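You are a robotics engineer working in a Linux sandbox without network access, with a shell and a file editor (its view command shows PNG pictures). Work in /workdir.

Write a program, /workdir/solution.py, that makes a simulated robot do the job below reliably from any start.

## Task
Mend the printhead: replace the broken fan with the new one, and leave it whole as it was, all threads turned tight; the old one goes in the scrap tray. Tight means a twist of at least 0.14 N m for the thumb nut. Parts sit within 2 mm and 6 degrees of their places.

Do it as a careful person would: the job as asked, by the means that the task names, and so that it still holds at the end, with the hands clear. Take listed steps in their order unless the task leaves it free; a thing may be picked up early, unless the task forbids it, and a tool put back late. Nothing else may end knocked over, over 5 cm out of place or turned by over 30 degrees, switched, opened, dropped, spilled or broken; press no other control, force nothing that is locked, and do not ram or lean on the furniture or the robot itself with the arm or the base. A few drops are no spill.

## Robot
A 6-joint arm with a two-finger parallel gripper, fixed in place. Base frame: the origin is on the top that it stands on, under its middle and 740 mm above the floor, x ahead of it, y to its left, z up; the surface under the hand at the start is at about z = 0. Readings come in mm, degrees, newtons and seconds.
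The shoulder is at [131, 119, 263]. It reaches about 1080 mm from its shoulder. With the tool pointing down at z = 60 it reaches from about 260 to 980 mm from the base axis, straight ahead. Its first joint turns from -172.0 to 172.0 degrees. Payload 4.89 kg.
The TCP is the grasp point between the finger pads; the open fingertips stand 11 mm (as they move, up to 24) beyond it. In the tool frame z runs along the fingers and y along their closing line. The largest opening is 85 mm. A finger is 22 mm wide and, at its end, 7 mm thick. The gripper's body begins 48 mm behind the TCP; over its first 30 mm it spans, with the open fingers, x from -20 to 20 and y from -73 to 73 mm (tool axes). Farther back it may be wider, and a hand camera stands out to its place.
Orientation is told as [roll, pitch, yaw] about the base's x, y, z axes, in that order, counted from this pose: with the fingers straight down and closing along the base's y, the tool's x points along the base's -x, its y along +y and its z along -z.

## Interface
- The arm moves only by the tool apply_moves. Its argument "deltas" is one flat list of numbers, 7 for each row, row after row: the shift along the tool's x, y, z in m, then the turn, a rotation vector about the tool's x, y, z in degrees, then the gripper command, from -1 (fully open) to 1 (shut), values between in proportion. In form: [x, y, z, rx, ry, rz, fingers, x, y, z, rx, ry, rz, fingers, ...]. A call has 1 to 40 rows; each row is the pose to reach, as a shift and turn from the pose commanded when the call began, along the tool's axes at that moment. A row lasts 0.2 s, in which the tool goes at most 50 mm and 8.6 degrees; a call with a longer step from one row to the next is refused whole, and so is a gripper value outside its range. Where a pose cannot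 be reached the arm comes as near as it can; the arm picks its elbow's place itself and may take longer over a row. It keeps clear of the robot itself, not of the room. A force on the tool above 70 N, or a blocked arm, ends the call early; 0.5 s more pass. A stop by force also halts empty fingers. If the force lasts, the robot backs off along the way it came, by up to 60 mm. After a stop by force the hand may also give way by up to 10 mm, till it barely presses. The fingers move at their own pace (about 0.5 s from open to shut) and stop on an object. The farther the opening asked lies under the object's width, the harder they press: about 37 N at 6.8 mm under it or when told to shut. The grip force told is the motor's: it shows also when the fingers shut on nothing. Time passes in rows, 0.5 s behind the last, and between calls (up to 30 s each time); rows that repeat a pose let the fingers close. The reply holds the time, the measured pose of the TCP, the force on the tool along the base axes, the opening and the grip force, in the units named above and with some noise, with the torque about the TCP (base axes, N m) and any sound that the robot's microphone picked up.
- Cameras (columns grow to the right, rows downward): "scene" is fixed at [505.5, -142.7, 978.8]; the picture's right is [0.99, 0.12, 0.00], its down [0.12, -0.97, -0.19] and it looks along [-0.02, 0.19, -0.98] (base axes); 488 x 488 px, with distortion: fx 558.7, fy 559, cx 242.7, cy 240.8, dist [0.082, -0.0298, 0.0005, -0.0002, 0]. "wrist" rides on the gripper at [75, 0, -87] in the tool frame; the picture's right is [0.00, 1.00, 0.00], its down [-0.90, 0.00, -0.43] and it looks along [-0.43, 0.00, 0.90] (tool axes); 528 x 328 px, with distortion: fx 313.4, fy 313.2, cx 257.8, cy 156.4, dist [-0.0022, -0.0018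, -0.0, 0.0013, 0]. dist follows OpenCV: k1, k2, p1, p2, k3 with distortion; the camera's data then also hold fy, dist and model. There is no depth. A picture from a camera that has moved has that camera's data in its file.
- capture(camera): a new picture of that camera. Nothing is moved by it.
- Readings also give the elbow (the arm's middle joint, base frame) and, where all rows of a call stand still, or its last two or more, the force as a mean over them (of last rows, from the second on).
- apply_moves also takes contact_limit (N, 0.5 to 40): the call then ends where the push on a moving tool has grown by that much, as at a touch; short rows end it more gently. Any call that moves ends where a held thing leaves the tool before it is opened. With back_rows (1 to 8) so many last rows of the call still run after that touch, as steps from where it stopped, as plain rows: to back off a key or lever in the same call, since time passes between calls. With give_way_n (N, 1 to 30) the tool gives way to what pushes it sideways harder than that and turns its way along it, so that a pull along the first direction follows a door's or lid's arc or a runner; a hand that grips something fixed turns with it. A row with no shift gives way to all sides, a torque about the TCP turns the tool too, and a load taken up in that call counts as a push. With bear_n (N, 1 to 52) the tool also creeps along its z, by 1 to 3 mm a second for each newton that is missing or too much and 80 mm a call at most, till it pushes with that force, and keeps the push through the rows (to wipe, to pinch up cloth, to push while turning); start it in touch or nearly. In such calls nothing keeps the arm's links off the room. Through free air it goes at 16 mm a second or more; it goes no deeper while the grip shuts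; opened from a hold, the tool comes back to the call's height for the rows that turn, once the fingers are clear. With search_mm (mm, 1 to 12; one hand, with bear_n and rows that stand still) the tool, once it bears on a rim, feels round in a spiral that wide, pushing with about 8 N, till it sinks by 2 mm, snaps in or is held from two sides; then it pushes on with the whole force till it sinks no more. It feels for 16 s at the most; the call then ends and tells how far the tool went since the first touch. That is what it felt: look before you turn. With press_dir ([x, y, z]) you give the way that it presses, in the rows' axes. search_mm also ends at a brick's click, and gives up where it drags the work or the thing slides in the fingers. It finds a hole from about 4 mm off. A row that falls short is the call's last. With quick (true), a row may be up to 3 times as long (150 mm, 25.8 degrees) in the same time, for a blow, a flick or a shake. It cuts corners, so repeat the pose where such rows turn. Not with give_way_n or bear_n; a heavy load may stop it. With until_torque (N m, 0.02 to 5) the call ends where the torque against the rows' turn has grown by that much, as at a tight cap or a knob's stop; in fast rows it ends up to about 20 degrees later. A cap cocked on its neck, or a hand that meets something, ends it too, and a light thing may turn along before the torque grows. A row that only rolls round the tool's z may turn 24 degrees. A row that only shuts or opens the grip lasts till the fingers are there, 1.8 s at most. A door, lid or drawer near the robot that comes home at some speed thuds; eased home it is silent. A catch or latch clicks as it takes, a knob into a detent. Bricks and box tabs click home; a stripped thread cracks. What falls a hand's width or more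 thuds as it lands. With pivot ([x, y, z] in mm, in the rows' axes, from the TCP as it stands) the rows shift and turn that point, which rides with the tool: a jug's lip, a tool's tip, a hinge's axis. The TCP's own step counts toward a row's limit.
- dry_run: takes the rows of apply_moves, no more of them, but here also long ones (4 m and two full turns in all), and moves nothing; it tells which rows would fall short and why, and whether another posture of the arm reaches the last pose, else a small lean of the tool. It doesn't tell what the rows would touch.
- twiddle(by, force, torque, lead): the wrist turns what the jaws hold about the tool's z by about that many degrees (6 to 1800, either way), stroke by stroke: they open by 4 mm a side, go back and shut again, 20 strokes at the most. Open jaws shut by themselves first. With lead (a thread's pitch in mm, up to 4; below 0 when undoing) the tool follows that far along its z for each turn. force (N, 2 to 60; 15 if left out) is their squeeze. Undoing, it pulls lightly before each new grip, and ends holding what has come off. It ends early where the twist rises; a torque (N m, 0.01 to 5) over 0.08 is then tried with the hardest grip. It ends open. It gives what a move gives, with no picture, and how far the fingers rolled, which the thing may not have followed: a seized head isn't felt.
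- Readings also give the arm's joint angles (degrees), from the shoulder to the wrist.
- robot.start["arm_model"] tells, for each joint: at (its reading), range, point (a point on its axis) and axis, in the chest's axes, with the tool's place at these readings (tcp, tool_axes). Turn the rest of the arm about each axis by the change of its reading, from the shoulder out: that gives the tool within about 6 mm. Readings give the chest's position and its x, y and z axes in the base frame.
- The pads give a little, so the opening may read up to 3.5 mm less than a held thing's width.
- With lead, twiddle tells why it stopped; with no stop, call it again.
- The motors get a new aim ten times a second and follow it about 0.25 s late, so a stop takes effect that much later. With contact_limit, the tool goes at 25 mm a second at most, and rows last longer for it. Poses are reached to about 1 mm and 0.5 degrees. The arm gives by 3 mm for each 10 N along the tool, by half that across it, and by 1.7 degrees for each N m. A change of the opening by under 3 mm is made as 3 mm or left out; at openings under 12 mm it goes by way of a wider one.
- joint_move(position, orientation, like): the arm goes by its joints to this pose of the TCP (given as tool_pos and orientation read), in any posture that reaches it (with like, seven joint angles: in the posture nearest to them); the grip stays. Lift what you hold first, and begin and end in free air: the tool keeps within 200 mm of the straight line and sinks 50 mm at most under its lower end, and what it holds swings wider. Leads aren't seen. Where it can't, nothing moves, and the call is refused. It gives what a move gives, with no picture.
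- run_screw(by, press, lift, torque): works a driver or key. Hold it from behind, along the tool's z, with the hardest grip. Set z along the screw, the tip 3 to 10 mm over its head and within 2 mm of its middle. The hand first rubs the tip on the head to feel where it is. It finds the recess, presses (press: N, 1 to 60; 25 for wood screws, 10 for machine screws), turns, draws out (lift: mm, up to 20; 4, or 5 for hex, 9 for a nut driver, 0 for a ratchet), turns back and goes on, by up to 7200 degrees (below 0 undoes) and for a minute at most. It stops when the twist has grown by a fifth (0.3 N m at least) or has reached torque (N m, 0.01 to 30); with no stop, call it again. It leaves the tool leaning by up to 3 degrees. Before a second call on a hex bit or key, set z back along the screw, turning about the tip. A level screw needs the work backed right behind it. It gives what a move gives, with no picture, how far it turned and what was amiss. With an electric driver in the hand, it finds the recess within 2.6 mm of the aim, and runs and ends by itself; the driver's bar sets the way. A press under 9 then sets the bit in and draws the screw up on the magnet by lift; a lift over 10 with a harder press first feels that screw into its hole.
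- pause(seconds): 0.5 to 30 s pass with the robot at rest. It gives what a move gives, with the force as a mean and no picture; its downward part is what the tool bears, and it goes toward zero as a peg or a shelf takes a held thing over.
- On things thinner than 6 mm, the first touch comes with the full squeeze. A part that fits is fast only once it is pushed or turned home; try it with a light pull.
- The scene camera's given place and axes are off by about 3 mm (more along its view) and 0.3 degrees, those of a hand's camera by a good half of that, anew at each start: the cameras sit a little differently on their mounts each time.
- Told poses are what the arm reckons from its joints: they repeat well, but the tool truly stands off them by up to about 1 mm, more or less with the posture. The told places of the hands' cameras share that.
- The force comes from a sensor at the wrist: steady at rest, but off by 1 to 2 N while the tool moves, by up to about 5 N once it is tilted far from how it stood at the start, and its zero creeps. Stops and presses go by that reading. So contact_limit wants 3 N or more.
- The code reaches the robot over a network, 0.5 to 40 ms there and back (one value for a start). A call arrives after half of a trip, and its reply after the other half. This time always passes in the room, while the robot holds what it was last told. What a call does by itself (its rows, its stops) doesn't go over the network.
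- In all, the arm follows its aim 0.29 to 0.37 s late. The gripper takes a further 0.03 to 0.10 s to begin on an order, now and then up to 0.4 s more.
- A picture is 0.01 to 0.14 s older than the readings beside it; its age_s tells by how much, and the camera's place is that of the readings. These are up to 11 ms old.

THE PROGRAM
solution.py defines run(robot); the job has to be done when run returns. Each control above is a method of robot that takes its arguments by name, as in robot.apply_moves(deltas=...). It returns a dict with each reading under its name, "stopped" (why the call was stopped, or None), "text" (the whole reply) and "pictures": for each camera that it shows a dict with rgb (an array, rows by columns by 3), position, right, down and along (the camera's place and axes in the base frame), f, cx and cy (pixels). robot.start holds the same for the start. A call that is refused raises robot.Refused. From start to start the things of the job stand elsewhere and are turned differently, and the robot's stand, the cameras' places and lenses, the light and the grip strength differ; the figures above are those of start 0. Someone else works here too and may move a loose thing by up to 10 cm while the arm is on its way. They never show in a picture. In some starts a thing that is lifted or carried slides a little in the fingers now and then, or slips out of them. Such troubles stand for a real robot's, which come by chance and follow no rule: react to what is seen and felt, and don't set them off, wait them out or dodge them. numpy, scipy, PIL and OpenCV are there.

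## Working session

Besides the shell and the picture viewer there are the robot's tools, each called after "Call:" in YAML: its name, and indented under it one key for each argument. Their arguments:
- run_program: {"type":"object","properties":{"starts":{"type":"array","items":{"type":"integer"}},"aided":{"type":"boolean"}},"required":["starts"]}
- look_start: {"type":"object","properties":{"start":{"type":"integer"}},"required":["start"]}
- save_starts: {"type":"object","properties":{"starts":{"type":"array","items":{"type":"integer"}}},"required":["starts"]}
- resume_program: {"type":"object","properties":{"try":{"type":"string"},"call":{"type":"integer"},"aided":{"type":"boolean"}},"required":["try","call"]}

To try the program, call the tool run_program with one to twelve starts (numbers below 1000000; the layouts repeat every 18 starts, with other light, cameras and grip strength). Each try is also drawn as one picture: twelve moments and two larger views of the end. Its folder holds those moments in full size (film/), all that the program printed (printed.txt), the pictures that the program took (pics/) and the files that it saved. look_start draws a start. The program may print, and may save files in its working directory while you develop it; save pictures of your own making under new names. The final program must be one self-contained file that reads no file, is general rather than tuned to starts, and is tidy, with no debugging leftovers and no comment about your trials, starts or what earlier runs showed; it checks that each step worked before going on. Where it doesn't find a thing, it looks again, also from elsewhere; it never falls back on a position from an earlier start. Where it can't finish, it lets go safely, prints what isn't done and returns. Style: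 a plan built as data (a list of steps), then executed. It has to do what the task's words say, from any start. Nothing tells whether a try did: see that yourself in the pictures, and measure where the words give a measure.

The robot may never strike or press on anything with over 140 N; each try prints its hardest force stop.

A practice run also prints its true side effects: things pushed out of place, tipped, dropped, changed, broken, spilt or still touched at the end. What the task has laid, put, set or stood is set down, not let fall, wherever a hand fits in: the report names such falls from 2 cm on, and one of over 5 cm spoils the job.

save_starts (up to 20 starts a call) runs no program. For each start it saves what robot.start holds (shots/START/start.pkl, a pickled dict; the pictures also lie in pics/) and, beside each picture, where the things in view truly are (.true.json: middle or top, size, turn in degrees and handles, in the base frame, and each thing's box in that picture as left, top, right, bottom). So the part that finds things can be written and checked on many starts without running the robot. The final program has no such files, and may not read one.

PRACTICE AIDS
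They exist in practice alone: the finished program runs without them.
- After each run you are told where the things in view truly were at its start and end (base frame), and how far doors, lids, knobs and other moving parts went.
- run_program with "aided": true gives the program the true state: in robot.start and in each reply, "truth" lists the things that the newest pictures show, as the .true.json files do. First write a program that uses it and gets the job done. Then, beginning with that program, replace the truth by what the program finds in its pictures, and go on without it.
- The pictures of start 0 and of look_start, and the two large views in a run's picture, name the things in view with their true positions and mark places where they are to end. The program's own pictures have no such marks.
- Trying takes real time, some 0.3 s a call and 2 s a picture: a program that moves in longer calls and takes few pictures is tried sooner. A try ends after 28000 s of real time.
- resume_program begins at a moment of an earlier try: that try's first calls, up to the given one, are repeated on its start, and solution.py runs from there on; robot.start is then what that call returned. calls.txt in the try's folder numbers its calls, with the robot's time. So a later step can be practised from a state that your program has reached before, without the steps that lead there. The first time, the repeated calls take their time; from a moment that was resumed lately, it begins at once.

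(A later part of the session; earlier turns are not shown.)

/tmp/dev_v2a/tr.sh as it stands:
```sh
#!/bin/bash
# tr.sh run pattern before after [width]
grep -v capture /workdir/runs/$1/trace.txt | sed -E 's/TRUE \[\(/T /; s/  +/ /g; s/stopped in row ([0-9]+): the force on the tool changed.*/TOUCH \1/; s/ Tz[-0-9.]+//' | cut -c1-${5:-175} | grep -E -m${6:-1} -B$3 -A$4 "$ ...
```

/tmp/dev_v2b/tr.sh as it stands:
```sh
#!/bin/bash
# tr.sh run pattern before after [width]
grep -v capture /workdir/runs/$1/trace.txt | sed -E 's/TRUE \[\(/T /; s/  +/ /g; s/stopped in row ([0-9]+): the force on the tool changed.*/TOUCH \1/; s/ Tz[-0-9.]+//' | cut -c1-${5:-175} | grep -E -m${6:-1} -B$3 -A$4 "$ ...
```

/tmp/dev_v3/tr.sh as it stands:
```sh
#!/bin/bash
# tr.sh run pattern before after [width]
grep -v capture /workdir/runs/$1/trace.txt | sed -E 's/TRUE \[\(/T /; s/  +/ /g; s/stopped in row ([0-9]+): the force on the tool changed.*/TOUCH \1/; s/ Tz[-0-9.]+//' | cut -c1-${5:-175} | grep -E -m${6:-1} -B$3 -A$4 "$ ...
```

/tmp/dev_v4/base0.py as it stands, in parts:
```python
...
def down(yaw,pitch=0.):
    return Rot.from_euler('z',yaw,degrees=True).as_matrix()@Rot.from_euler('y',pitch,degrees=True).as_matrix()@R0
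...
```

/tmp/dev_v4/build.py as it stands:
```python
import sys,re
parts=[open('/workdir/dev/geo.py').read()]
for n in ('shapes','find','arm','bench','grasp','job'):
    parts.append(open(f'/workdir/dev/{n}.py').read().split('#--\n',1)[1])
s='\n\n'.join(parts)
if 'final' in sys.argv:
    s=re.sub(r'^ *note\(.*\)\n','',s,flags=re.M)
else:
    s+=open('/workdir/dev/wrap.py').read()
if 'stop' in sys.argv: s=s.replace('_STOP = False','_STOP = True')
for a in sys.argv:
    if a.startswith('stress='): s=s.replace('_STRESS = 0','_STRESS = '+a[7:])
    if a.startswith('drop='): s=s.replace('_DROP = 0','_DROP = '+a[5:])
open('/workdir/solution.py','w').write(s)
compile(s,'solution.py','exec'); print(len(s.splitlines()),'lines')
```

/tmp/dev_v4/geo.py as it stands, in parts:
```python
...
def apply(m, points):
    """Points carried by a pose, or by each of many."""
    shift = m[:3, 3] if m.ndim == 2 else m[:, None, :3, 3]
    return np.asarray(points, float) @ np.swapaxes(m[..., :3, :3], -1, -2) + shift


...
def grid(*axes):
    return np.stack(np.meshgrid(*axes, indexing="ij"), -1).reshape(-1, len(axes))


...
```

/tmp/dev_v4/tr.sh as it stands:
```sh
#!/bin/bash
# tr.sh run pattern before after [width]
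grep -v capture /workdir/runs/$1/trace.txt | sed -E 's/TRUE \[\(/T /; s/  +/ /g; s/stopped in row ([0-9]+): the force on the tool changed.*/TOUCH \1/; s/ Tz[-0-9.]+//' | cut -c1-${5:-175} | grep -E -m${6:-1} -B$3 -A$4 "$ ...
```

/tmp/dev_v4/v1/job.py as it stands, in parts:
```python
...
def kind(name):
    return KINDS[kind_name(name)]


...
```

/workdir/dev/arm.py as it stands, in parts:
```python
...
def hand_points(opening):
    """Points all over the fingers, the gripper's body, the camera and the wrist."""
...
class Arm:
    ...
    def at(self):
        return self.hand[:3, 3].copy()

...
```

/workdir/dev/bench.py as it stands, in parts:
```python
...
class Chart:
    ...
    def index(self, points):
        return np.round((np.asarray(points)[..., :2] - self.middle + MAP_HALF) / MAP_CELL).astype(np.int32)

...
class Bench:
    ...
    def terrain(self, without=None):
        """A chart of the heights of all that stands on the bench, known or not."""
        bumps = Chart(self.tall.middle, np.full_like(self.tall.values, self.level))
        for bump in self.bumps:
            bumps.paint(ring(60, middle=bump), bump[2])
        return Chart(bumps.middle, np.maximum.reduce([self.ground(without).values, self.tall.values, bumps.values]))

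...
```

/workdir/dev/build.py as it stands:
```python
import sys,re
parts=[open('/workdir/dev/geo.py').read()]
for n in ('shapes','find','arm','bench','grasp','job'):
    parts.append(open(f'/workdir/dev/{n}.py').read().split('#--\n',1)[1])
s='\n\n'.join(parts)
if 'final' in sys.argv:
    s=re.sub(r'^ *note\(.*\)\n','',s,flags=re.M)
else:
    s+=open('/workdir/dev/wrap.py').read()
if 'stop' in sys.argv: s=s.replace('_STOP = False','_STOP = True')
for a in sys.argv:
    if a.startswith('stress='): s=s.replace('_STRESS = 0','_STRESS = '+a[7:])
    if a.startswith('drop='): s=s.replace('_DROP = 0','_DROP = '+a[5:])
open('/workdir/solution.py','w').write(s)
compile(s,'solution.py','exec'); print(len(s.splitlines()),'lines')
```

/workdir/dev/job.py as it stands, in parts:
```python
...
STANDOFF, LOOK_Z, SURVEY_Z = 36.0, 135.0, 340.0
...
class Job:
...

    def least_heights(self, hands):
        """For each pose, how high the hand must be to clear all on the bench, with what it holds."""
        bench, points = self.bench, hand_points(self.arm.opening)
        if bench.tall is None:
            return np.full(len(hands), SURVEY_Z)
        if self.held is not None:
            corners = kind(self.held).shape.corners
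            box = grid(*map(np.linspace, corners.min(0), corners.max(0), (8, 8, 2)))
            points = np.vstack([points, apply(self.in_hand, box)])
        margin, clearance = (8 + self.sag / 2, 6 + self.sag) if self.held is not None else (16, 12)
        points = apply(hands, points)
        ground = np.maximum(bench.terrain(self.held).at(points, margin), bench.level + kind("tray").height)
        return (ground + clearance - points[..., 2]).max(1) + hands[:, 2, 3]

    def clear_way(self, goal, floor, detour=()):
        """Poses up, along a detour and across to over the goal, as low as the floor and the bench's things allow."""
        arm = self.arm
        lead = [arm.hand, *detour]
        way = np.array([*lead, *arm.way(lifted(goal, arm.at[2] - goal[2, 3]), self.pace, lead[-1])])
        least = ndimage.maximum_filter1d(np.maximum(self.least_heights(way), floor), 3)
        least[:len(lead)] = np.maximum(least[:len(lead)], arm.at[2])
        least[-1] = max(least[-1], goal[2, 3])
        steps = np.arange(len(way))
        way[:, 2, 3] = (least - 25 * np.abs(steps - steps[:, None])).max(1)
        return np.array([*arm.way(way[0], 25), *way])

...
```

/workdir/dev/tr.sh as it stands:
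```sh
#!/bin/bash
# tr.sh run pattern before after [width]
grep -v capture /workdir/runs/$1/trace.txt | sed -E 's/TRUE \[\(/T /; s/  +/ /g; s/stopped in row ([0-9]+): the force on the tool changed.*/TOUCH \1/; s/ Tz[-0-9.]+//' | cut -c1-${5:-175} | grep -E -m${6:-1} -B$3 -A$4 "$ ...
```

```bash
cd /workdir/dev && cat ed.py && cat > p1.py <<'E'
from ed import *
s=open('job.py').read()
a=s.index('    def least_heights'); b=s.index('    def clear_way')
s=s[:a]+'''    def least_heights(self, hands):
        """For each pose, how high the hand must be to clear all on the bench, even if what it holds slides down."""
        bench, points = self.bench, hand_points(self.arm.opening)
        if bench.tall is None:
            return np.full(len(hands), SURVEY_Z)
        margin, clearance, sag = 16, 12, 0
        if self.held is not None:
            corners, sag = kind(self.held).shape.corners, self.sag
            box = grid(*map(np.linspace, corners.min(0), corners.max(0), (8, 8, 2)))
            points = np.vstack([points, apply(self.in_hand, box)])
            margin, clearance = 8 + sag / 2, 6 + kind(self.held).width / 3
        points = apply(hands, points)
        tops = bench.terrain(self.held).at(points, margin) + clearance
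        tops = np.maximum(tops, bench.level + kind("tray").height + 12)
        return (tops + sag - points[..., 2]).max(1) + hands[:, 2, 3]

'''+s[b:]
open('job.py','w').write(s)
E
python3 p1.py && cd .. && python3 dev/build.py && for s in 89 90 91 92 93 95 96 97 98; do echo == $s; grep -c "" runs/041_start$s/trace.txt; grep "== " runs/041_start$s/trace.txt | grep -v done; tail -1 runs/041_start$s/trace.txt; done
```

```text
def sub(f,a,b,n=1):
    f='/workdir/dev/'+f+'.py'; s=open(f).read(); assert s.count(a)>=1,(f,a); open(f,'w').write(s.replace(a,b) if n==0 else s.replace(a,b,n))
def between(f,a,b,new):
    f='/workdir/dev/'+f+'.py'; s=open(f).read(); i=s.index(a); j=s.index(b,i) if b else len(s); open(f,'w').write(s[:i]+new+s[j:])
1973 lines
== 89
502
== fit the guard: the guard is not where it was
wall 660
== 90
497
== undo the first nut: the part slipped out of the fingers
wall 703
== 91
413
wall 643
== 92
543
wall 690
== 93
375
wall 665
== 95
623
== fit the new fan: the part slipped out of the fingers
== fit the guard: the part slipped out of the fingers
wall 787
== 96
410
wall 643
== 97
434
== fit the duct: the duct is not where it was
wall 678
== 98
386
wall 618
```

```bash
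cd /workdir && grep -n "confirm guard\|identify guard" runs/041_start89/trace.txt | cut -c1-150; grep -n "confirm duct\|identify duct" runs/041_start97/trace.txt | cut -c1-150; dev/tr.sh 041_start89 "the guard is not where" 12 3 | cut -c1-170;  dev/tr.sh 041_start97 "the duct is not where" 12 3 | cut -c1-170; sed -n '/fit the new fan/,/done: fit the duct/p' runs/041_start98/trace.txt | cut -c1-170 | head -60
```

```text
198:   # confirm guard [ 180.01 -410.69   80.03] yaw -89.7 tilt 0.4 merit 0.96
221:   # confirm guard [ 159.64 -561.07    4.41] yaw -89.4 tilt 0.0 merit 0.98
371:   # confirm guard [ 153.06 -554.08   11.63] yaw -95.2 tilt 1.3 merit 0.02
386:   # identify guard [  88.34 -542.06    3.25] yaw -39.5 tilt 179.7 merit 0.87
392:   # confirm guard [  88.28 -542.      4.41] yaw -90.9 tilt 0.0 merit 0.98
415:   # confirm guard [ 180.13 -410.68   79.83] yaw -90.1 tilt 0.2 merit 0.96
141:   # confirm duct [ 487.21 -233.77   68.13] yaw -45.3 tilt 0.5 merit 0.90
172:   # confirm duct [436.67 -93.31   7.11] yaw -45.1 tilt 0.1 merit 0.94
248:   # confirm duct [429.81 -95.72   6.84] yaw -48.3 tilt 8.6 merit 0.08
263:   # identify duct [397.3  -59.82   7.13] yaw -45.2 tilt 0.0 merit 0.91
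269:   # confirm duct [397.25 -59.65   7.02] yaw -45.1 tilt 0.0 merit 0.97
309:   # confirm duct [ 486.78 -234.3    68.25] yaw -45.2 tilt 0.5 merit 0.93
372 apply [18, 7] t602.9 [180.2, -411.1, 84.1] [0.2, -0.3, -90.1] F[-0.7, 0.1, 0.6] w54.0 f43.1 j7 -2.0 TOUCH 18
 # held duct [ 180.01 -411.08 68.37] yaw -89.9 tilt 0.3 merit 0.88 [ -0.1 -0.25 -15.73 0.03 0.1 0.2 ]
 # threading 0.62 [ 0.1 -0.21 0.62 0.23 -0.21 -0.18] [-0.7 0.1 0.6]
374 apply [2] t604.3 [180.1, -411.2, 84.1] [0.2, -0.3, -90.1] F[-0.9, 0.5, 0.5] w67.7 f0.1 j7 -2.0 
375 apply [7] t606.3 [180.1, -410.8, 123.7] [0.2, -0.3, -90.1] F[-0.5, 0.0, -0.6] w67.7 f0.0 j7 -2.0 
 # confirm duct [ 180.01 -410.86 68.13] yaw -89.9 tilt 0.3 merit 0.88
== done: fit the duct
 # grasp guard [ 0. 0. 19.3 0. 0. 0. ] 50 0.73 0.75
378 apply [2] t607.5 [180.1, -410.7, 123.6] [0.2, -0.3, -90.1] F[-0.3, 0.1, -0.5] w63.6 f0.1 j7 -2.0 
380 apply [12] t610.5 [160.0, -561.2, 95.4] [-0.4, 0.1, -89.6] F[-1.0, 0.2, 0.3] w63.6 f0.2 j7 -3.8 
381 apply [10, 6] t613.1 [159.8, -561.6, 59.7] [0.1, -0.1, -89.1] F[-0.4, -0.2, 0.4] w63.6 f0.1 j7 -4.5 
 # confirm guard [ 153.06 -554.08 11.63] yaw -95.2 tilt 1.3 merit 0.02
== fit the guard: the guard is not where it was
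383 apply [2] t614.5 [159.8, -561.6, 59.7] [0.1, -0.1, -89.1] F[-0.1, -0.1, 0.6] w85.2 f0.1 j7 -4.5 
386 apply [23] t619.8 [159.0, -560.6, 229.7] [-0.2, 0.0, 26.3] F[-0.5, 0.3, 0.3] w85.2 f0.0 j7 -119.9 
390 apply [21] t624.7 [159.3, -561.0, 229.2] [0.1, 0.0, -93.5] F[-0.5, -0.2, 0.0] w85.2 f0.1 j7 -0.1 
265 apply [26, 7] t585.7 [488.2, -233.6, 70.0] [0.0, -0.1, -44.8] F[-0.2, 0.4, 0.1] w50.2 f37.3 j7 0.2 TOUCH 26
 # held new fan [ 487.58 -234.1 53.01] yaw -45.2 tilt 1.0 merit 0.63 [ -0.12 -0.8 -16.99 -0.48 -0.74 -0.4 ]
 # threading -0.49 [ 0.41 0.18 -0.49 -0.48 -0.84 -0.09] [-0.2 0.4 0.1]
267 apply [2] t587.2 [488.2, -233.7, 70.0] [0.4, 0.2, -44.8] F[0.3, 0.2, 0.1] w63.8 f0.2 j7 0.0 
268 apply [7] t589.2 [488.1, -233.4, 110.1] [0.1, 0.5, -44.8] F[-0.6, -0.2, -0.8] w63.8 f0.1 j7 0.1 
 # confirm new fan [ 487.06 -233.94 53.76] yaw -45.2 tilt 0.3 merit 0.79
== done: fit the new fan
 # grasp duct [ 0. 0. 15.92 0. 0. 0. ] 54 0.46 0.46
271 apply [2] t590.8 [488.1, -233.4, 110.0] [0.1, 0.5, -44.8] F[-0.2, -0.1, -0.8] w68.0 f0.0 j7 0.1 
273 apply [11] t593.6 [436.2, -93.3, 93.5] [-0.1, -0.2, -44.8] F[-0.2, 0.6, 0.3] w68.0 f0.1 j7 10.7 
274 apply [9, 6] t596.1 [437.0, -93.6, 59.3] [-0.1, -0.2, -45.3] F[-0.1, 0.3, 0.1] w68.0 f0.0 j7 11.3 
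 # confirm duct [429.81 -95.72 6.84] yaw -48.3 tilt 8.6 merit 0.08
== fit the duct: the duct is not where it was
276 apply [2] t597.6 [437.0, -93.7, 59.3] [0.3, 0.1, -45.3] F[-0.2, 0.4, -0.2] w85.1 f0.0 j7 11.0 
279 apply [22] t602.7 [436.7, -92.5, 229.9] [0.1, 0.2, -153.9] F[-0.1, -0.4, -0.7] w85.1 f0.0 j7 119.9 
283 apply [21] t607.8 [436.6, -93.0, 229.5] [-0.2, 0.0, -34.2] F[0.0, 0.1, -0.1] w85.1 f0.0 j7 0.2 
== done: fit the new fan
   # grasp duct [ 0.    0.   15.92  0.    0.    0.  ] 54 0.46 0.50
264 apply [2] t584.9 [510.3, 80.2, 109.2] [0.0, -0.2, 0.1] F[0.4, 0.6, 0.3] Tz-0.01 w68.0 f0.1 j7 -7.0  
266 apply [12] t587.9 [570.9, -51.8, 94.0] [-0.1, 0.2, 0.1] F[-0.2, 0.9, 0.8] Tz0.01 w68.0 f0.0 j7 -20.9  
267 apply [10, 6] t590.5 [570.8, -51.4, 58.3] [-0.1, 0.2, 0.1] F[0.1, 0.5, 0.8] Tz0.0 w68.0 f0.1 j7 -20.9  
268 capture wrist pic 47
   # confirm duct [570.61 -51.04   6.54] yaw -0.0 tilt 0.1 merit 0.98
269 apply [9, 7] t593.1 [571.0, -50.9, 23.2] [0.2, -0.2, 0.1] F[0.0, 0.2, 0.6] Tz0.01 w68.0 f0.1 j7 -21.0  
270 apply [3] t594.5 [571.1, -50.9, 23.4] [0.2, -0.2, -0.1] F[-0.7, 0.3, 3.5] Tz-0.01 w54.0 f33.1 j7 -20.8  
271 capture wrist pic 48
   # held duct [570.64 -51.22   6.63] yaw -0.0 tilt 0.1 merit 0.96 [ -0.52  -0.38 -16.77  -0.24   0.3    0.1 ]
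272 apply [2, 14] t595.8 [570.9, -50.6, 30.4] [0.2, -0.2, -0.1] F[-0.1, 1.1, -0.2] Tz-0.01 w54.0 f33.2 j7 -20.8  
274 apply [21] t600.6 [510.5, 79.1, 121.5] [0.2, -0.2, -0.1] F[0.2, 0.0, 0.4] Tz0.01 w54.0 f33.1 j7 -7.1  
275 capture wrist pic 49
   # held duct [510.28  78.48 104.92] yaw 0.1 tilt 0.1 merit 0.92 [ -0.27  -0.67 -16.57  -0.2    0.27   0.16]
276 apply [2] t601.9 [509.7, 79.8, 117.4] [0.2, -0.2, -0.1] F[0.1, 0.6, 0.4] Tz0.0 w54.0 f32.6 j7 -7.0  
277 apply [2] t602.9 [510.4, 79.1, 117.1] [0.2, -0.2, -0.1] F[0.3, 0.5, 0.4] Tz0.0 w54.0 f32.2 j7 -7.1  
278 capture wrist pic 50
   # held duct [510.21  78.56 100.45] yaw 0.1 tilt 0.2 merit 0.92 [ -0.24  -0.6  -16.65  -0.22   0.36   0.17]
279 apply [18, 7] t607.5 [510.9, 79.5, 84.4] [0.2, -0.2, -0.1] F[0.2, 1.0, 1.2] Tz0.0 w54.0 f32.9 j7 -7.1  stopped in row 18: the force on the tool changed by as much as 
280 capture wrist pic 51
   # held duct [510.46  78.8   67.62] yaw 0.0 tilt 0.2 merit 0.86 [ -0.5   -0.76 -16.77  -0.22   0.4    0.11]
   # threading 0.06 [ 0.44  0.03  0.06 -0.02  0.2  -0.04] [0.2 1.  1.2]
281 apply [2] t608.9 [510.9, 79.5, 84.4] [0.2, -0.2, -0.1] F[0.1, 1.3, 0.8] Tz0.01 w68.0 f0.0 j7 -7.0  
282 apply [6] t610.7 [510.6, 79.2, 124.3] [0.2, -0.3, -0.1] F[-0.4, 1.0, 0.2] Tz-0.02 w68.0 f0.1 j7 -7.1  
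283 capture wrist pic 52
   # confirm duct [510.21  78.7   67.99] yaw 0.0 tilt 0.6 merit 0.95
== done: fit the duct
```

```bash
cd /workdir && grep -n -B1 "confirm new fan\|confirm old fan" runs/041_start98/trace.txt | cut -c1-120; ls runs/041_start98/pics | head -5; ls runs/041_start98/pics | wc -l
```

```text
186-223 capture wrist pic 36
187:   # confirm old fan [509.96  79.18  53.43] yaw -0.1 tilt 0.4 merit 0.82
--
203-238 capture wrist pic 40
204:   # confirm old fan [770.66  83.39  11.33] yaw -0.2 tilt 0.2 merit 0.93
--
210-244 capture wrist pic 41
211:   # confirm new fan [634.33 137.75   7.13] yaw -38.3 tilt 0.0 merit 0.98
--
233-262 capture wrist pic 46
234:   # confirm new fan [510.58  78.46  52.94] yaw 0.1 tilt 0.2 merit 0.84
000_scene.json
000_scene.png
000_wrist.json
000_wrist.png
001_scene.json
154
```

```bash
cd /workdir && ls runs/041_start98/pics | sed -n '70,100p' | tr '\n' ' '; python3 - <<'E'
import cv2,glob,numpy as np
fs=sorted(glob.glob('runs/041_start98/pics/*.png'))
fs=[f for f in fs if not f.split('/')[-1].startswith('000')]
ims=[cv2.resize(cv2.imread(fs[k-1])[40:300,110:410],None,fx=2.2,fy=2.2,interpolation=cv2.INTER_CUBIC) for k in (36,37,41,46)]
cv2.imwrite('/tmp/m0.png',np.vstack([np.hstack(ims[:2]),np.hstack(ims[2:])]))
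E
```

```text
223_wrist.png 237_wrist.json 237_wrist.png 241_wrist.json 241_wrist.png 247_wrist.json 247_wrist.png 250_wrist.json 250_wrist.png 256_wrist.json 256_wrist.png 257_wrist.json 257_wrist.png 263_wrist.json 263_wrist.png 269_wrist.json 269_wrist.png 272_wrist.json 272_wrist.png 277_wrist.json 277_wrist.png 283_wrist.json 283_wrist.png 285_wrist.json 285_wrist.png 288_wrist.json 288_wrist.png 294_wrist.json 294_wrist.png 297_wrist.json 297_wrist.png 
```

View /tmp/m0.png

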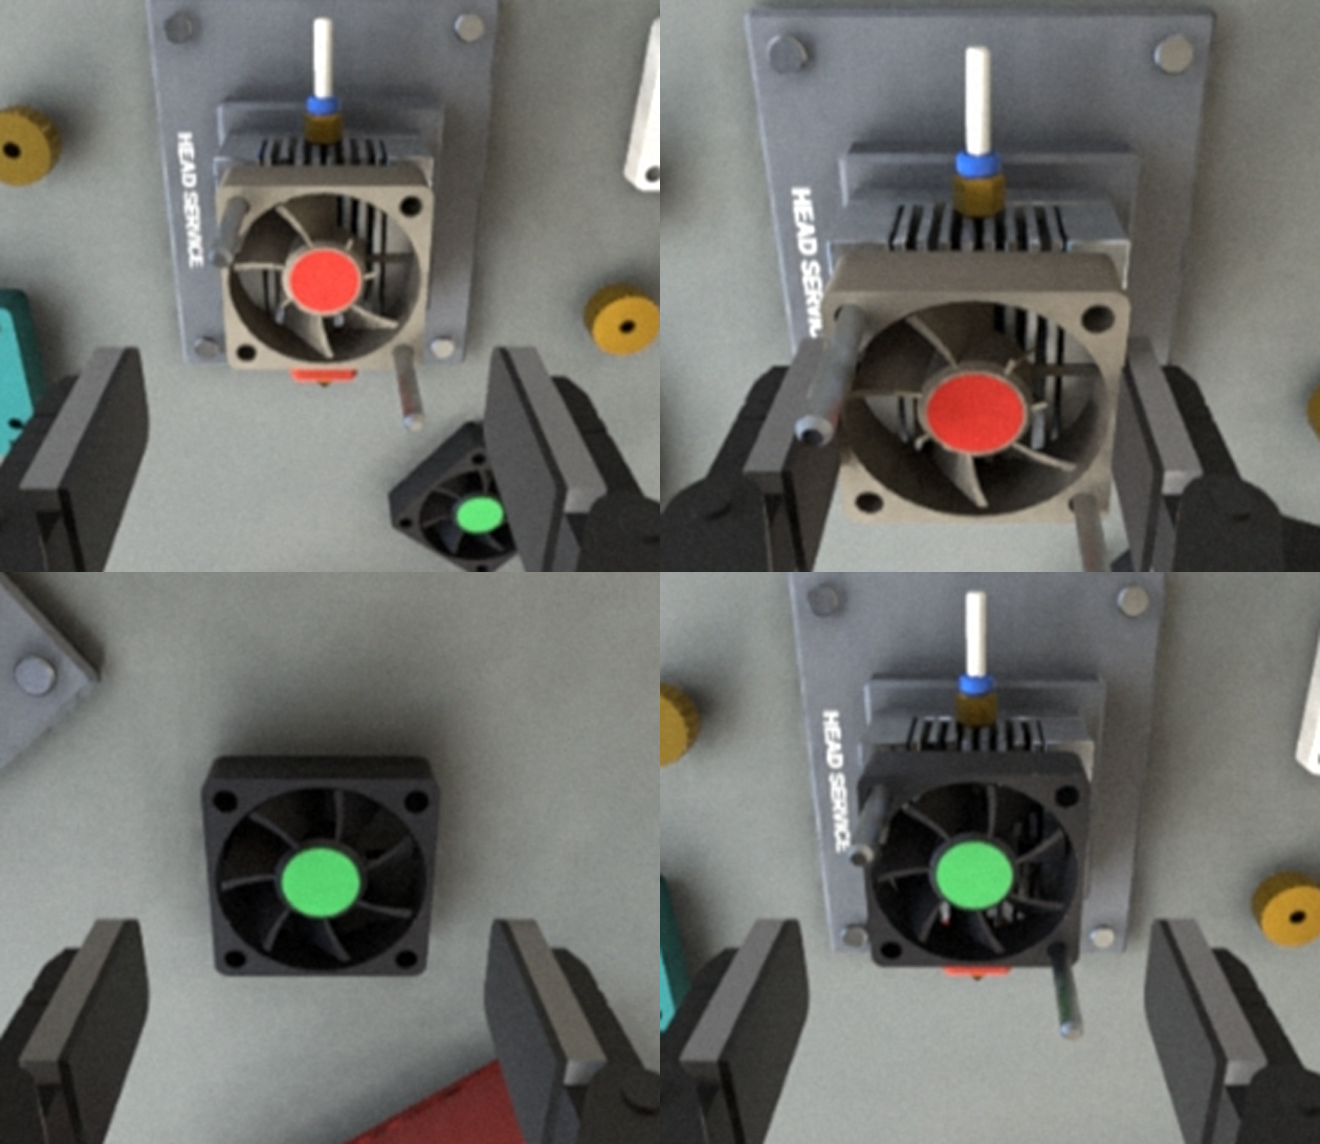

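Call:
run_program:
  starts: [99,100,101,102,103,104,105,106,107,108,109,111]

```text
start 99: the program ran to its end; ended at 1074 s after 439 calls; force stops 0; side effects: none; picture: runs/042_start99/film.png
truly, at the start (base frame, mm): new fan middle [547.0, -369.0, 8.0], turned -9.0 degrees; fan duct middle [424.0, -311.0, 68.0], turned -45.0 degrees; fan guard middle [417.0, -304.0, 79.0], turned -45.0 degrees; thumb nut middle [445.0, -304.0, 91.0], turned -45.0 degrees; thumb nut middle [389.0, -304.0, 91.0], turned -45.0 degrees; broken fan middle [417.0, -304.0, 54.0], turned -45.0 degrees; scrap tray top [605.0, -484.0, 4.0], turned -45.0 degrees; leaflet middle [586.0, -76.0, 133.0], turned -40.0 degrees; thing middle [314.0, 215.0, 83.0], turned 135.0 degrees
truly, at the end (base frame, mm): new fan middle [417.0, -304.0, 53.0], turned -135.0 degrees; fan duct middle [424.0, -311.0, 68.0], turned -45.0 degrees; fan guard middle [418.0, -304.0, 79.0], turned -45.0 degrees; thumb nut middle [445.0, -304.0, 91.0], turned -45.0 degrees; thumb nut middle [389.0, -304.0, 91.0], turned -10.0 degrees; broken fan middle [605.0, -485.0, 12.0], turned -45.0 degrees; scrap tray top [605.0, -484.0, 4.0], turned -45.0 degrees; leaflet middle [586.0, -76.0, 133.0], turned -40.0 degrees; scrap tray middle [605.0, -484.0, 15.0], turned -45.0 degrees
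fit the new fan: the new fan is not where it was
done: inspect the printhead

start 100: the program ran to its end; ended at 1068 s after 410 calls; force stops 0; side effects: none; picture: runs/042_start100/film.png
truly, at the start (base frame, mm): new fan middle [197.0, 811.0, 8.0], turned 66.0 degrees; fan duct middle [180.0, 680.0, 68.0], turned -90.0 degrees; fan guard middle [180.0, 690.0, 79.0], turned -90.0 degrees; thumb nut middle [200.0, 670.0, 91.0], turned -90.0 degrees; thumb nut middle [160.0, 710.0, 91.0], turned -90.0 degrees; broken fan middle [180.0, 690.0, 54.0], turned -90.0 degrees; thing middle [505.0, 230.0, 83.0], turned 90.0 degrees; scrap tray middle [185.0, 430.0, 15.0], turned -90.0 degrees; stepper driver middle [195.0, 76.0, 18.0], turned -90.0 degrees; stepper driver middle [145.0, 76.0, 18.0], turned -90.0 degrees; plug-in relay middle [195.0, 32.0, 18.0], turned -90.0 degrees; leaflet middle [496.0, 594.0, 133.0], turned -82.0 degrees; blade fuse middle [145.0, 32.0, 16.0], turned -90.0 degrees
truly, at the end (base frame, mm): new fan middle [180.0, 690.0, 53.0], turned 90.0 degrees; fan duct middle [180.0, 681.0, 68.0], turned -90.0 degrees; fan guard middle [180.0, 690.0, 79.0], turned -90.0 degrees; thumb nut middle [200.0, 670.0, 91.0], turned -95.0 degrees; thumb nut middle [160.0, 710.0, 91.0], turned 35.0 degrees; broken fan middle [185.0, 430.0, 12.0], turned -90.0 degrees; scrap tray middle [185.0, 430.0, 15.0], turned -90.0 degrees; leaflet middle [496.0, 594.0, 133.0], turned -82.0 degrees
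done: inspect the printhead

start 101: the program ran to its end; ended at 1325 s after 679 calls; force stops 1, the hardest at 70 N; side effects: none; picture: runs/042_start101/film.png
truly, at the start (base frame, mm): new fan middle [312.0, -306.0, 8.0], turned 84.0 degrees; fan duct middle [424.0, -240.0, 68.0], turned -45.0 degrees; fan guard middle [417.0, -233.0, 79.0], turned -45.0 degrees; thumb nut middle [445.0, -233.0, 91.0], turned -45.0 degrees; thumb nut middle [389.0, -233.0, 91.0], turned -45.0 degrees; broken fan middle [417.0, -233.0, 54.0], turned -45.0 degrees; scrap tray top [557.0, -392.0, 4.0], turned -99.0 degrees; scrap tray middle [557.0, -392.0, 15.0], turned -99.0 degrees
truly, at the end (base frame, mm): new fan middle [417.0, -234.0, 53.0], turned 135.0 degrees; fan duct middle [424.0, -240.0, 68.0], turned -45.0 degrees; fan guard middle [417.0, -234.0, 79.0], turned -45.0 degrees; thumb nut middle [445.0, -233.0, 91.0], turned -17.0 degrees; thumb nut middle [389.0, -233.0, 91.0], turned -115.0 degrees; broken fan middle [558.0, -392.0, 12.0], turned -99.0 degrees; scrap tray top [557.0, -392.0, 4.0], turned -99.0 degrees; scrap tray middle [557.0, -392.0, 15.0], turned -99.0 degrees; leaflet middle [624.0, 21.0, 133.0], turned -52.0 degrees
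undo the second nut: the part slipped out of the fingers
lay the second nut aside: the nut 2 is not where it was
screw the second nut on: the part slipped out of the fingers
screw the second nut on: the part slipped out of the fingers
done: inspect the printhead

start 102: the program ran to its end; ended at 1012 s after 359 calls; force stops 0; side effects: none; picture: runs/042_start102/film.png
truly, at the start (base frame, mm): new fan middle [67.0, 725.0, 8.0], turned -50.0 degrees; fan duct middle [180.0, 780.0, 68.0], turned -90.0 degrees; fan guard middle [180.0, 790.0, 79.0], turned -90.0 degrees; thumb nut middle [200.0, 770.0, 91.0], turned -90.0 degrees; thumb nut middle [160.0, 810.0, 91.0], turned -90.0 degrees; broken fan middle [180.0, 790.0, 54.0], turned -90.0 degrees; scrap tray top [185.0, 530.0, 4.0], turned -90.0 degrees; scrap tray middle [185.0, 530.0, 15.0], turned -90.0 degrees
truly, at the end (base frame, mm): new fan middle [180.0, 790.0, 53.0], turned 0.0 degrees; fan duct middle [180.0, 781.0, 68.0], turned -90.0 degrees; fan guard middle [180.0, 790.0, 79.0], turned -90.0 degrees; thumb nut middle [200.0, 770.0, 91.0], turned -65.0 degrees; thumb nut middle [160.0, 810.0, 91.0], turned 64.0 degrees; broken fan middle [185.0, 530.0, 12.0], turned -90.0 degrees; scrap tray top [185.0, 530.0, 4.0], turned -90.0 degrees; leaflet middle [475.0, 788.0, 133.0], turned -93.0 degrees; scrap tray middle [185.0, 530.0, 15.0], turned -90.0 degrees
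done: inspect the printhead

start 103: the program ran to its end; ended at 1084 s after 410 calls; force stops 0; side effects: none; picture: runs/042_start103/film.png
truly, at the start (base frame, mm): new fan middle [37.0, 780.0, 8.0], turned -125.0 degrees; fan duct middle [180.0, 780.0, 68.0], turned -90.0 degrees; fan guard middle [180.0, 790.0, 79.0], turned -90.0 degrees; thumb nut middle [200.0, 770.0, 91.0], turned -90.0 degrees; thumb nut middle [160.0, 810.0, 91.0], turned -90.0 degrees; broken fan middle [180.0, 790.0, 54.0], turned -90.0 degrees; scrap tray top [186.0, 556.0, 4.0], turned 69.0 degrees; thing middle [505.0, 330.0, 83.0], turned 90.0 degrees; stepper driver middle [195.0, 176.0, 18.0], turned -90.0 degrees; plug-in relay middle [195.0, 132.0, 18.0], turned -90.0 degrees; stepper driver middle [145.0, 176.0, 18.0], turned -90.0 degrees; blade fuse middle [145.0, 132.0, 16.0], turned -90.0 degrees; narrow terminal block middle [195.0, 88.0, 16.0], turned -90.0 degrees; parts holder middle [170.0, 110.0, 7.0], turned -90.0 degrees; scrap tray middle [186.0, 556.0, 15.0], turned 69.0 degrees
truly, at the end (base frame, mm): new fan middle [180.0, 790.0, 53.0], turned -90.0 degrees; fan duct middle [180.0, 781.0, 68.0], turned -90.0 degrees; fan guard middle [180.0, 790.0, 79.0], turned -90.0 degrees; thumb nut middle [200.0, 770.0, 91.0], turned -74.0 degrees; thumb nut middle [160.0, 810.0, 91.0], turned 122.0 degrees; broken fan middle [186.0, 556.0, 12.0], turned -111.0 degrees; scrap tray top [186.0, 556.0, 4.0], turned 69.0 degrees; leaflet middle [424.0, 803.0, 133.0], turned -87.0 degrees; scrap tray middle [186.0, 556.0, 15.0], turned 69.0 degrees
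fit the guard: the part slipped out of the fingers
done: inspect the printhead

start 104: the program ran to its end; ended at 1037 s after 386 calls; force stops 0; side effects: none; picture: runs/042_start104/film.png
truly, at the start (base frame, mm): new fan middle [530.0, -29.0, 8.0], turned -150.0 degrees; fan duct middle [470.0, 80.0, 68.0], turned 0.0 degrees; fan guard middle [460.0, 80.0, 79.0], turned 0.0 degrees; thumb nut middle [480.0, 100.0, 91.0], turned 0.0 degrees; thumb nut middle [440.0, 60.0, 91.0], turned 0.0 degrees; broken fan middle [460.0, 80.0, 54.0], turned 0.0 degrees; scrap tray top [720.0, 85.0, 4.0], turned 0.0 degrees; leaflet middle [455.0, 327.0, 133.0], turned 19.0 degrees; scrap tray middle [720.0, 85.0, 15.0], turned 0.0 degrees
truly, at the end (base frame, mm): new fan middle [460.0, 80.0, 53.0], turned -90.0 degrees; fan duct middle [470.0, 80.0, 68.0], turned 0.0 degrees; fan guard middle [460.0, 80.0, 79.0], turned 0.0 degrees; thumb nut middle [480.0, 100.0, 91.0], turned 18.0 degrees; thumb nut middle [440.0, 60.0, 91.0], turned 22.0 degrees; broken fan middle [720.0, 85.0, 12.0], turned 0.0 degrees; scrap tray top [720.0, 85.0, 4.0], turned 0.0 degrees; leaflet middle [455.0, 327.0, 133.0], turned 19.0 degrees; scrap tray middle [720.0, 85.0, 15.0], turned 0.0 degrees
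done: inspect the printhead

start 105: the program ran to its end; ended at 1027 s after 382 calls; force stops 0; side effects: none; picture: runs/042_start105/film.png
truly, at the start (base frame, mm): new fan middle [232.0, 647.0, 8.0], turned 93.0 degrees; fan duct middle [180.0, 780.0, 68.0], turned -90.0 degrees; fan guard middle [180.0, 790.0, 79.0], turned -90.0 degrees; thumb nut middle [200.0, 770.0, 91.0], turned -90.0 degrees; thumb nut middle [160.0, 810.0, 91.0], turned -90.0 degrees; broken fan middle [180.0, 790.0, 54.0], turned -90.0 degrees; scrap tray top [185.0, 530.0, 4.0], turned -90.0 degrees; scrap tray middle [185.0, 530.0, 15.0], turned -90.0 degrees
truly, at the end (base frame, mm): new fan middle [180.0, 790.0, 53.0], turned 90.0 degrees; fan duct middle [180.0, 781.0, 68.0], turned -90.0 degrees; fan guard middle [180.0, 790.0, 79.0], turned -90.0 degrees; thumb nut middle [200.0, 770.0, 91.0], turned -67.0 degrees; thumb nut middle [160.0, 810.0, 91.0], turned 43.0 degrees; broken fan middle [185.0, 530.0, 12.0], turned -90.0 degrees; scrap tray top [185.0, 530.0, 4.0], turned -90.0 degrees; scrap tray middle [185.0, 530.0, 15.0], turned -90.0 degrees; leaflet middle [514.0, 742.0, 133.0], turned -91.0 degrees
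done: inspect the printhead

start 106: the program ran to its end; ended at 1075 s after 401 calls; force stops 0; side effects: none; picture: runs/042_start106/film.png
truly, at the start (base frame, mm): new fan middle [442.0, 214.0, 8.0], turned 61.0 degrees; fan duct middle [520.0, 80.0, 68.0], turned 0.0 degrees; fan guard middle [510.0, 80.0, 79.0], turned 0.0 degrees; thumb nut middle [530.0, 100.0, 91.0], turned 0.0 degrees; thumb nut middle [490.0, 60.0, 91.0], turned 0.0 degrees; broken fan middle [510.0, 80.0, 54.0], turned 0.0 degrees; scrap tray top [770.0, 85.0, 4.0], turned 0.0 degrees; leaflet middle [603.0, 389.0, 133.0], turned 0.0 degrees; scrap tray middle [770.0, 85.0, 15.0], turned 0.0 degrees
truly, at the end (base frame, mm): new fan middle [510.0, 80.0, 53.0], turned 0.0 degrees; fan duct middle [519.0, 80.0, 68.0], turned 0.0 degrees; fan guard middle [510.0, 80.0, 79.0], turned 0.0 degrees; thumb nut middle [530.0, 100.0, 91.0], turned 22.0 degrees; thumb nut middle [490.0, 60.0, 91.0], turned 29.0 degrees; broken fan middle [771.0, 85.0, 12.0], turned 0.0 degrees; scrap tray top [770.0, 85.0, 4.0], turned 0.0 degrees; scrap tray middle [770.0, 85.0, 15.0], turned 0.0 degrees; leaflet middle [603.0, 389.0, 133.0], turned 0.0 degrees
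done: inspect the printhead

start 107: the program ran to its end; ended at 1021 s after 497 calls; force stops 0; side effects: none; picture: runs/042_start107/film.png
truly, at the start (base frame, mm): new fan middle [96.0, -481.0, 8.0], turned 154.0 degrees; fan duct middle [180.0, -420.0, 68.0], turned -90.0 degrees; fan guard middle [180.0, -410.0, 79.0], turned -90.0 degrees; thumb nut middle [200.0, -430.0, 91.0], turned -90.0 degrees; thumb nut middle [160.0, -390.0, 91.0], turned -90.0 degrees; broken fan middle [180.0, -410.0, 54.0], turned -90.0 degrees; scrap tray top [274.0, -517.0, 4.0], turned 30.0 degrees; leaflet middle [495.0, -481.0, 133.0], turned -92.0 degrees; thing middle [474.0, 30.0, 83.0], turned 90.0 degrees
truly, at the end (base frame, mm): new fan middle [180.0, -410.0, 53.0], turned -180.0 degrees; fan duct middle [180.0, -420.0, 68.0], turned -90.0 degrees; fan guard middle [180.0, -410.0, 79.0], turned -90.0 degrees; thumb nut middle [200.0, -430.0, 91.0], turned -72.0 degrees; thumb nut middle [160.0, -390.0, 91.0], turned -73.0 degrees; broken fan middle [272.0, -517.0, 12.0], turned -150.0 degrees; scrap tray top [274.0, -517.0, 4.0], turned 30.0 degrees; scrap tray middle [274.0, -517.0, 15.0], turned 30.0 degrees; leaflet middle [495.0, -481.0, 133.0], turned -92.0 degrees
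done: inspect the printhead

start 108: the program ran to its end; ended at 1034 s after 401 calls; force stops 0; side effects: none; picture: runs/042_start108/film.png
truly, at the start (base frame, mm): new fan middle [582.0, 179.0, 8.0], turned -107.0 degrees; fan duct middle [470.0, 130.0, 68.0], turned 0.0 degrees; fan guard middle [460.0, 130.0, 79.0], turned 0.0 degrees; thumb nut middle [480.0, 150.0, 91.0], turned 0.0 degrees; thumb nut middle [440.0, 110.0, 91.0], turned 0.0 degrees; broken fan middle [460.0, 130.0, 54.0], turned 0.0 degrees; scrap tray top [644.0, 32.0, 4.0], turned 138.0 degrees; leaflet middle [385.0, 369.0, 133.0], turned 9.0 degrees; thing middle [20.0, 424.0, 83.0], turned 180.0 degrees
truly, at the end (base frame, mm): new fan middle [460.0, 130.0, 53.0], turned -90.0 degrees; fan duct middle [470.0, 130.0, 68.0], turned 0.0 degrees; fan guard middle [460.0, 130.0, 79.0], turned 0.0 degrees; thumb nut middle [480.0, 150.0, 91.0], turned 13.0 degrees; thumb nut middle [440.0, 110.0, 91.0], turned 38.0 degrees; broken fan middle [645.0, 31.0, 12.0], turned -42.0 degrees; scrap tray top [644.0, 32.0, 4.0], turned 138.0 degrees; leaflet middle [385.0, 369.0, 133.0], turned 9.0 degrees; scrap tray middle [644.0, 32.0, 15.0], turned 138.0 degrees
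done: inspect the printhead

start 109: the program ran to its end; ended at 1158 s after 478 calls; force stops 0; side effects: none; picture: runs/042_start109/film.png
truly, at the start (base frame, mm): new fan middle [373.0, 279.0, 8.0], turned -33.0 degrees; fan duct middle [420.0, 130.0, 68.0], turned 0.0 degrees; fan guard middle [410.0, 130.0, 79.0], turned 0.0 degrees; thumb nut middle [430.0, 150.0, 91.0], turned 0.0 degrees; thumb nut middle [390.0, 110.0, 91.0], turned 0.0 degrees; broken fan middle [410.0, 130.0, 54.0], turned 0.0 degrees; scrap tray top [632.0, 158.0, 4.0], turned 70.0 degrees; leaflet middle [482.0, 446.0, 133.0], turned 5.0 degrees; thing middle [-30.0, 424.0, 83.0], turned 180.0 degrees
truly, at the end (base frame, mm): new fan middle [410.0, 130.0, 53.0], turned 180.0 degrees; fan duct middle [419.0, 130.0, 68.0], turned 0.0 degrees; fan guard middle [410.0, 130.0, 79.0], turned 0.0 degrees; thumb nut middle [430.0, 150.0, 91.0], turned 122.0 degrees; thumb nut middle [390.0, 110.0, 91.0], turned 40.0 degrees; broken fan middle [633.0, 159.0, 12.0], turned 70.0 degrees; scrap tray top [632.0, 158.0, 4.0], turned 70.0 degrees; scrap tray middle [632.0, 158.0, 15.0], turned 70.0 degrees; leaflet middle [482.0, 446.0, 133.0], turned 5.0 degrees
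screw the first nut on: the part slipped out of the fingers
done: inspect the printhead

start 111: the program ran to its end; ended at 1032 s after 381 calls; force stops 0; side effects: none; picture: runs/042_start111/film.png
truly, at the start (base frame, mm): new fan middle [303.0, 674.0, 8.0], turned -111.0 degrees; fan duct middle [180.0, 780.0, 68.0], turned -90.0 degrees; fan guard middle [180.0, 790.0, 79.0], turned -90.0 degrees; thumb nut middle [200.0, 770.0, 91.0], turned -90.0 degrees; thumb nut middle [160.0, 810.0, 91.0], turned -90.0 degrees; broken fan middle [180.0, 790.0, 54.0], turned -90.0 degrees; scrap tray top [108.0, 581.0, 4.0], turned 18.0 degrees; thing middle [505.0, 330.0, 83.0], turned 90.0 degrees; stepper driver middle [195.0, 176.0, 18.0], turned -90.0 degrees; stepper driver middle [145.0, 176.0, 18.0], turned -90.0 degrees; plug-in relay middle [195.0, 132.0, 18.0], turned -90.0 degrees; blade fuse middle [145.0, 132.0, 16.0], turned -90.0 degrees; narrow terminal block middle [195.0, 88.0, 16.0], turned -90.0 degrees; scrap tray middle [108.0, 581.0, 15.0], turned 18.0 degrees; parts holder middle [170.0, 110.0, 7.0], turned -90.0 degrees; extruder driver middle [145.0, 88.0, 18.0], turned -90.0 degrees
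truly, at the end (base frame, mm): new fan middle [180.0, 790.0, 53.0], turned -90.0 degrees; fan duct middle [180.0, 781.0, 68.0], turned -90.0 degrees; fan guard middle [180.0, 790.0, 79.0], turned -90.0 degrees; thumb nut middle [200.0, 770.0, 91.0], turned -73.0 degrees; thumb nut middle [160.0, 810.0, 91.0], turned 43.0 degrees; broken fan middle [108.0, 581.0, 12.0], turned -72.0 degrees; scrap tray top [108.0, 581.0, 4.0], turned 18.0 degrees; scrap tray middle [108.0, 581.0, 15.0], turned 18.0 degrees; leaflet middle [501.0, 841.0, 133.0], turned -80.0 degrees
done: inspect the printhead
```

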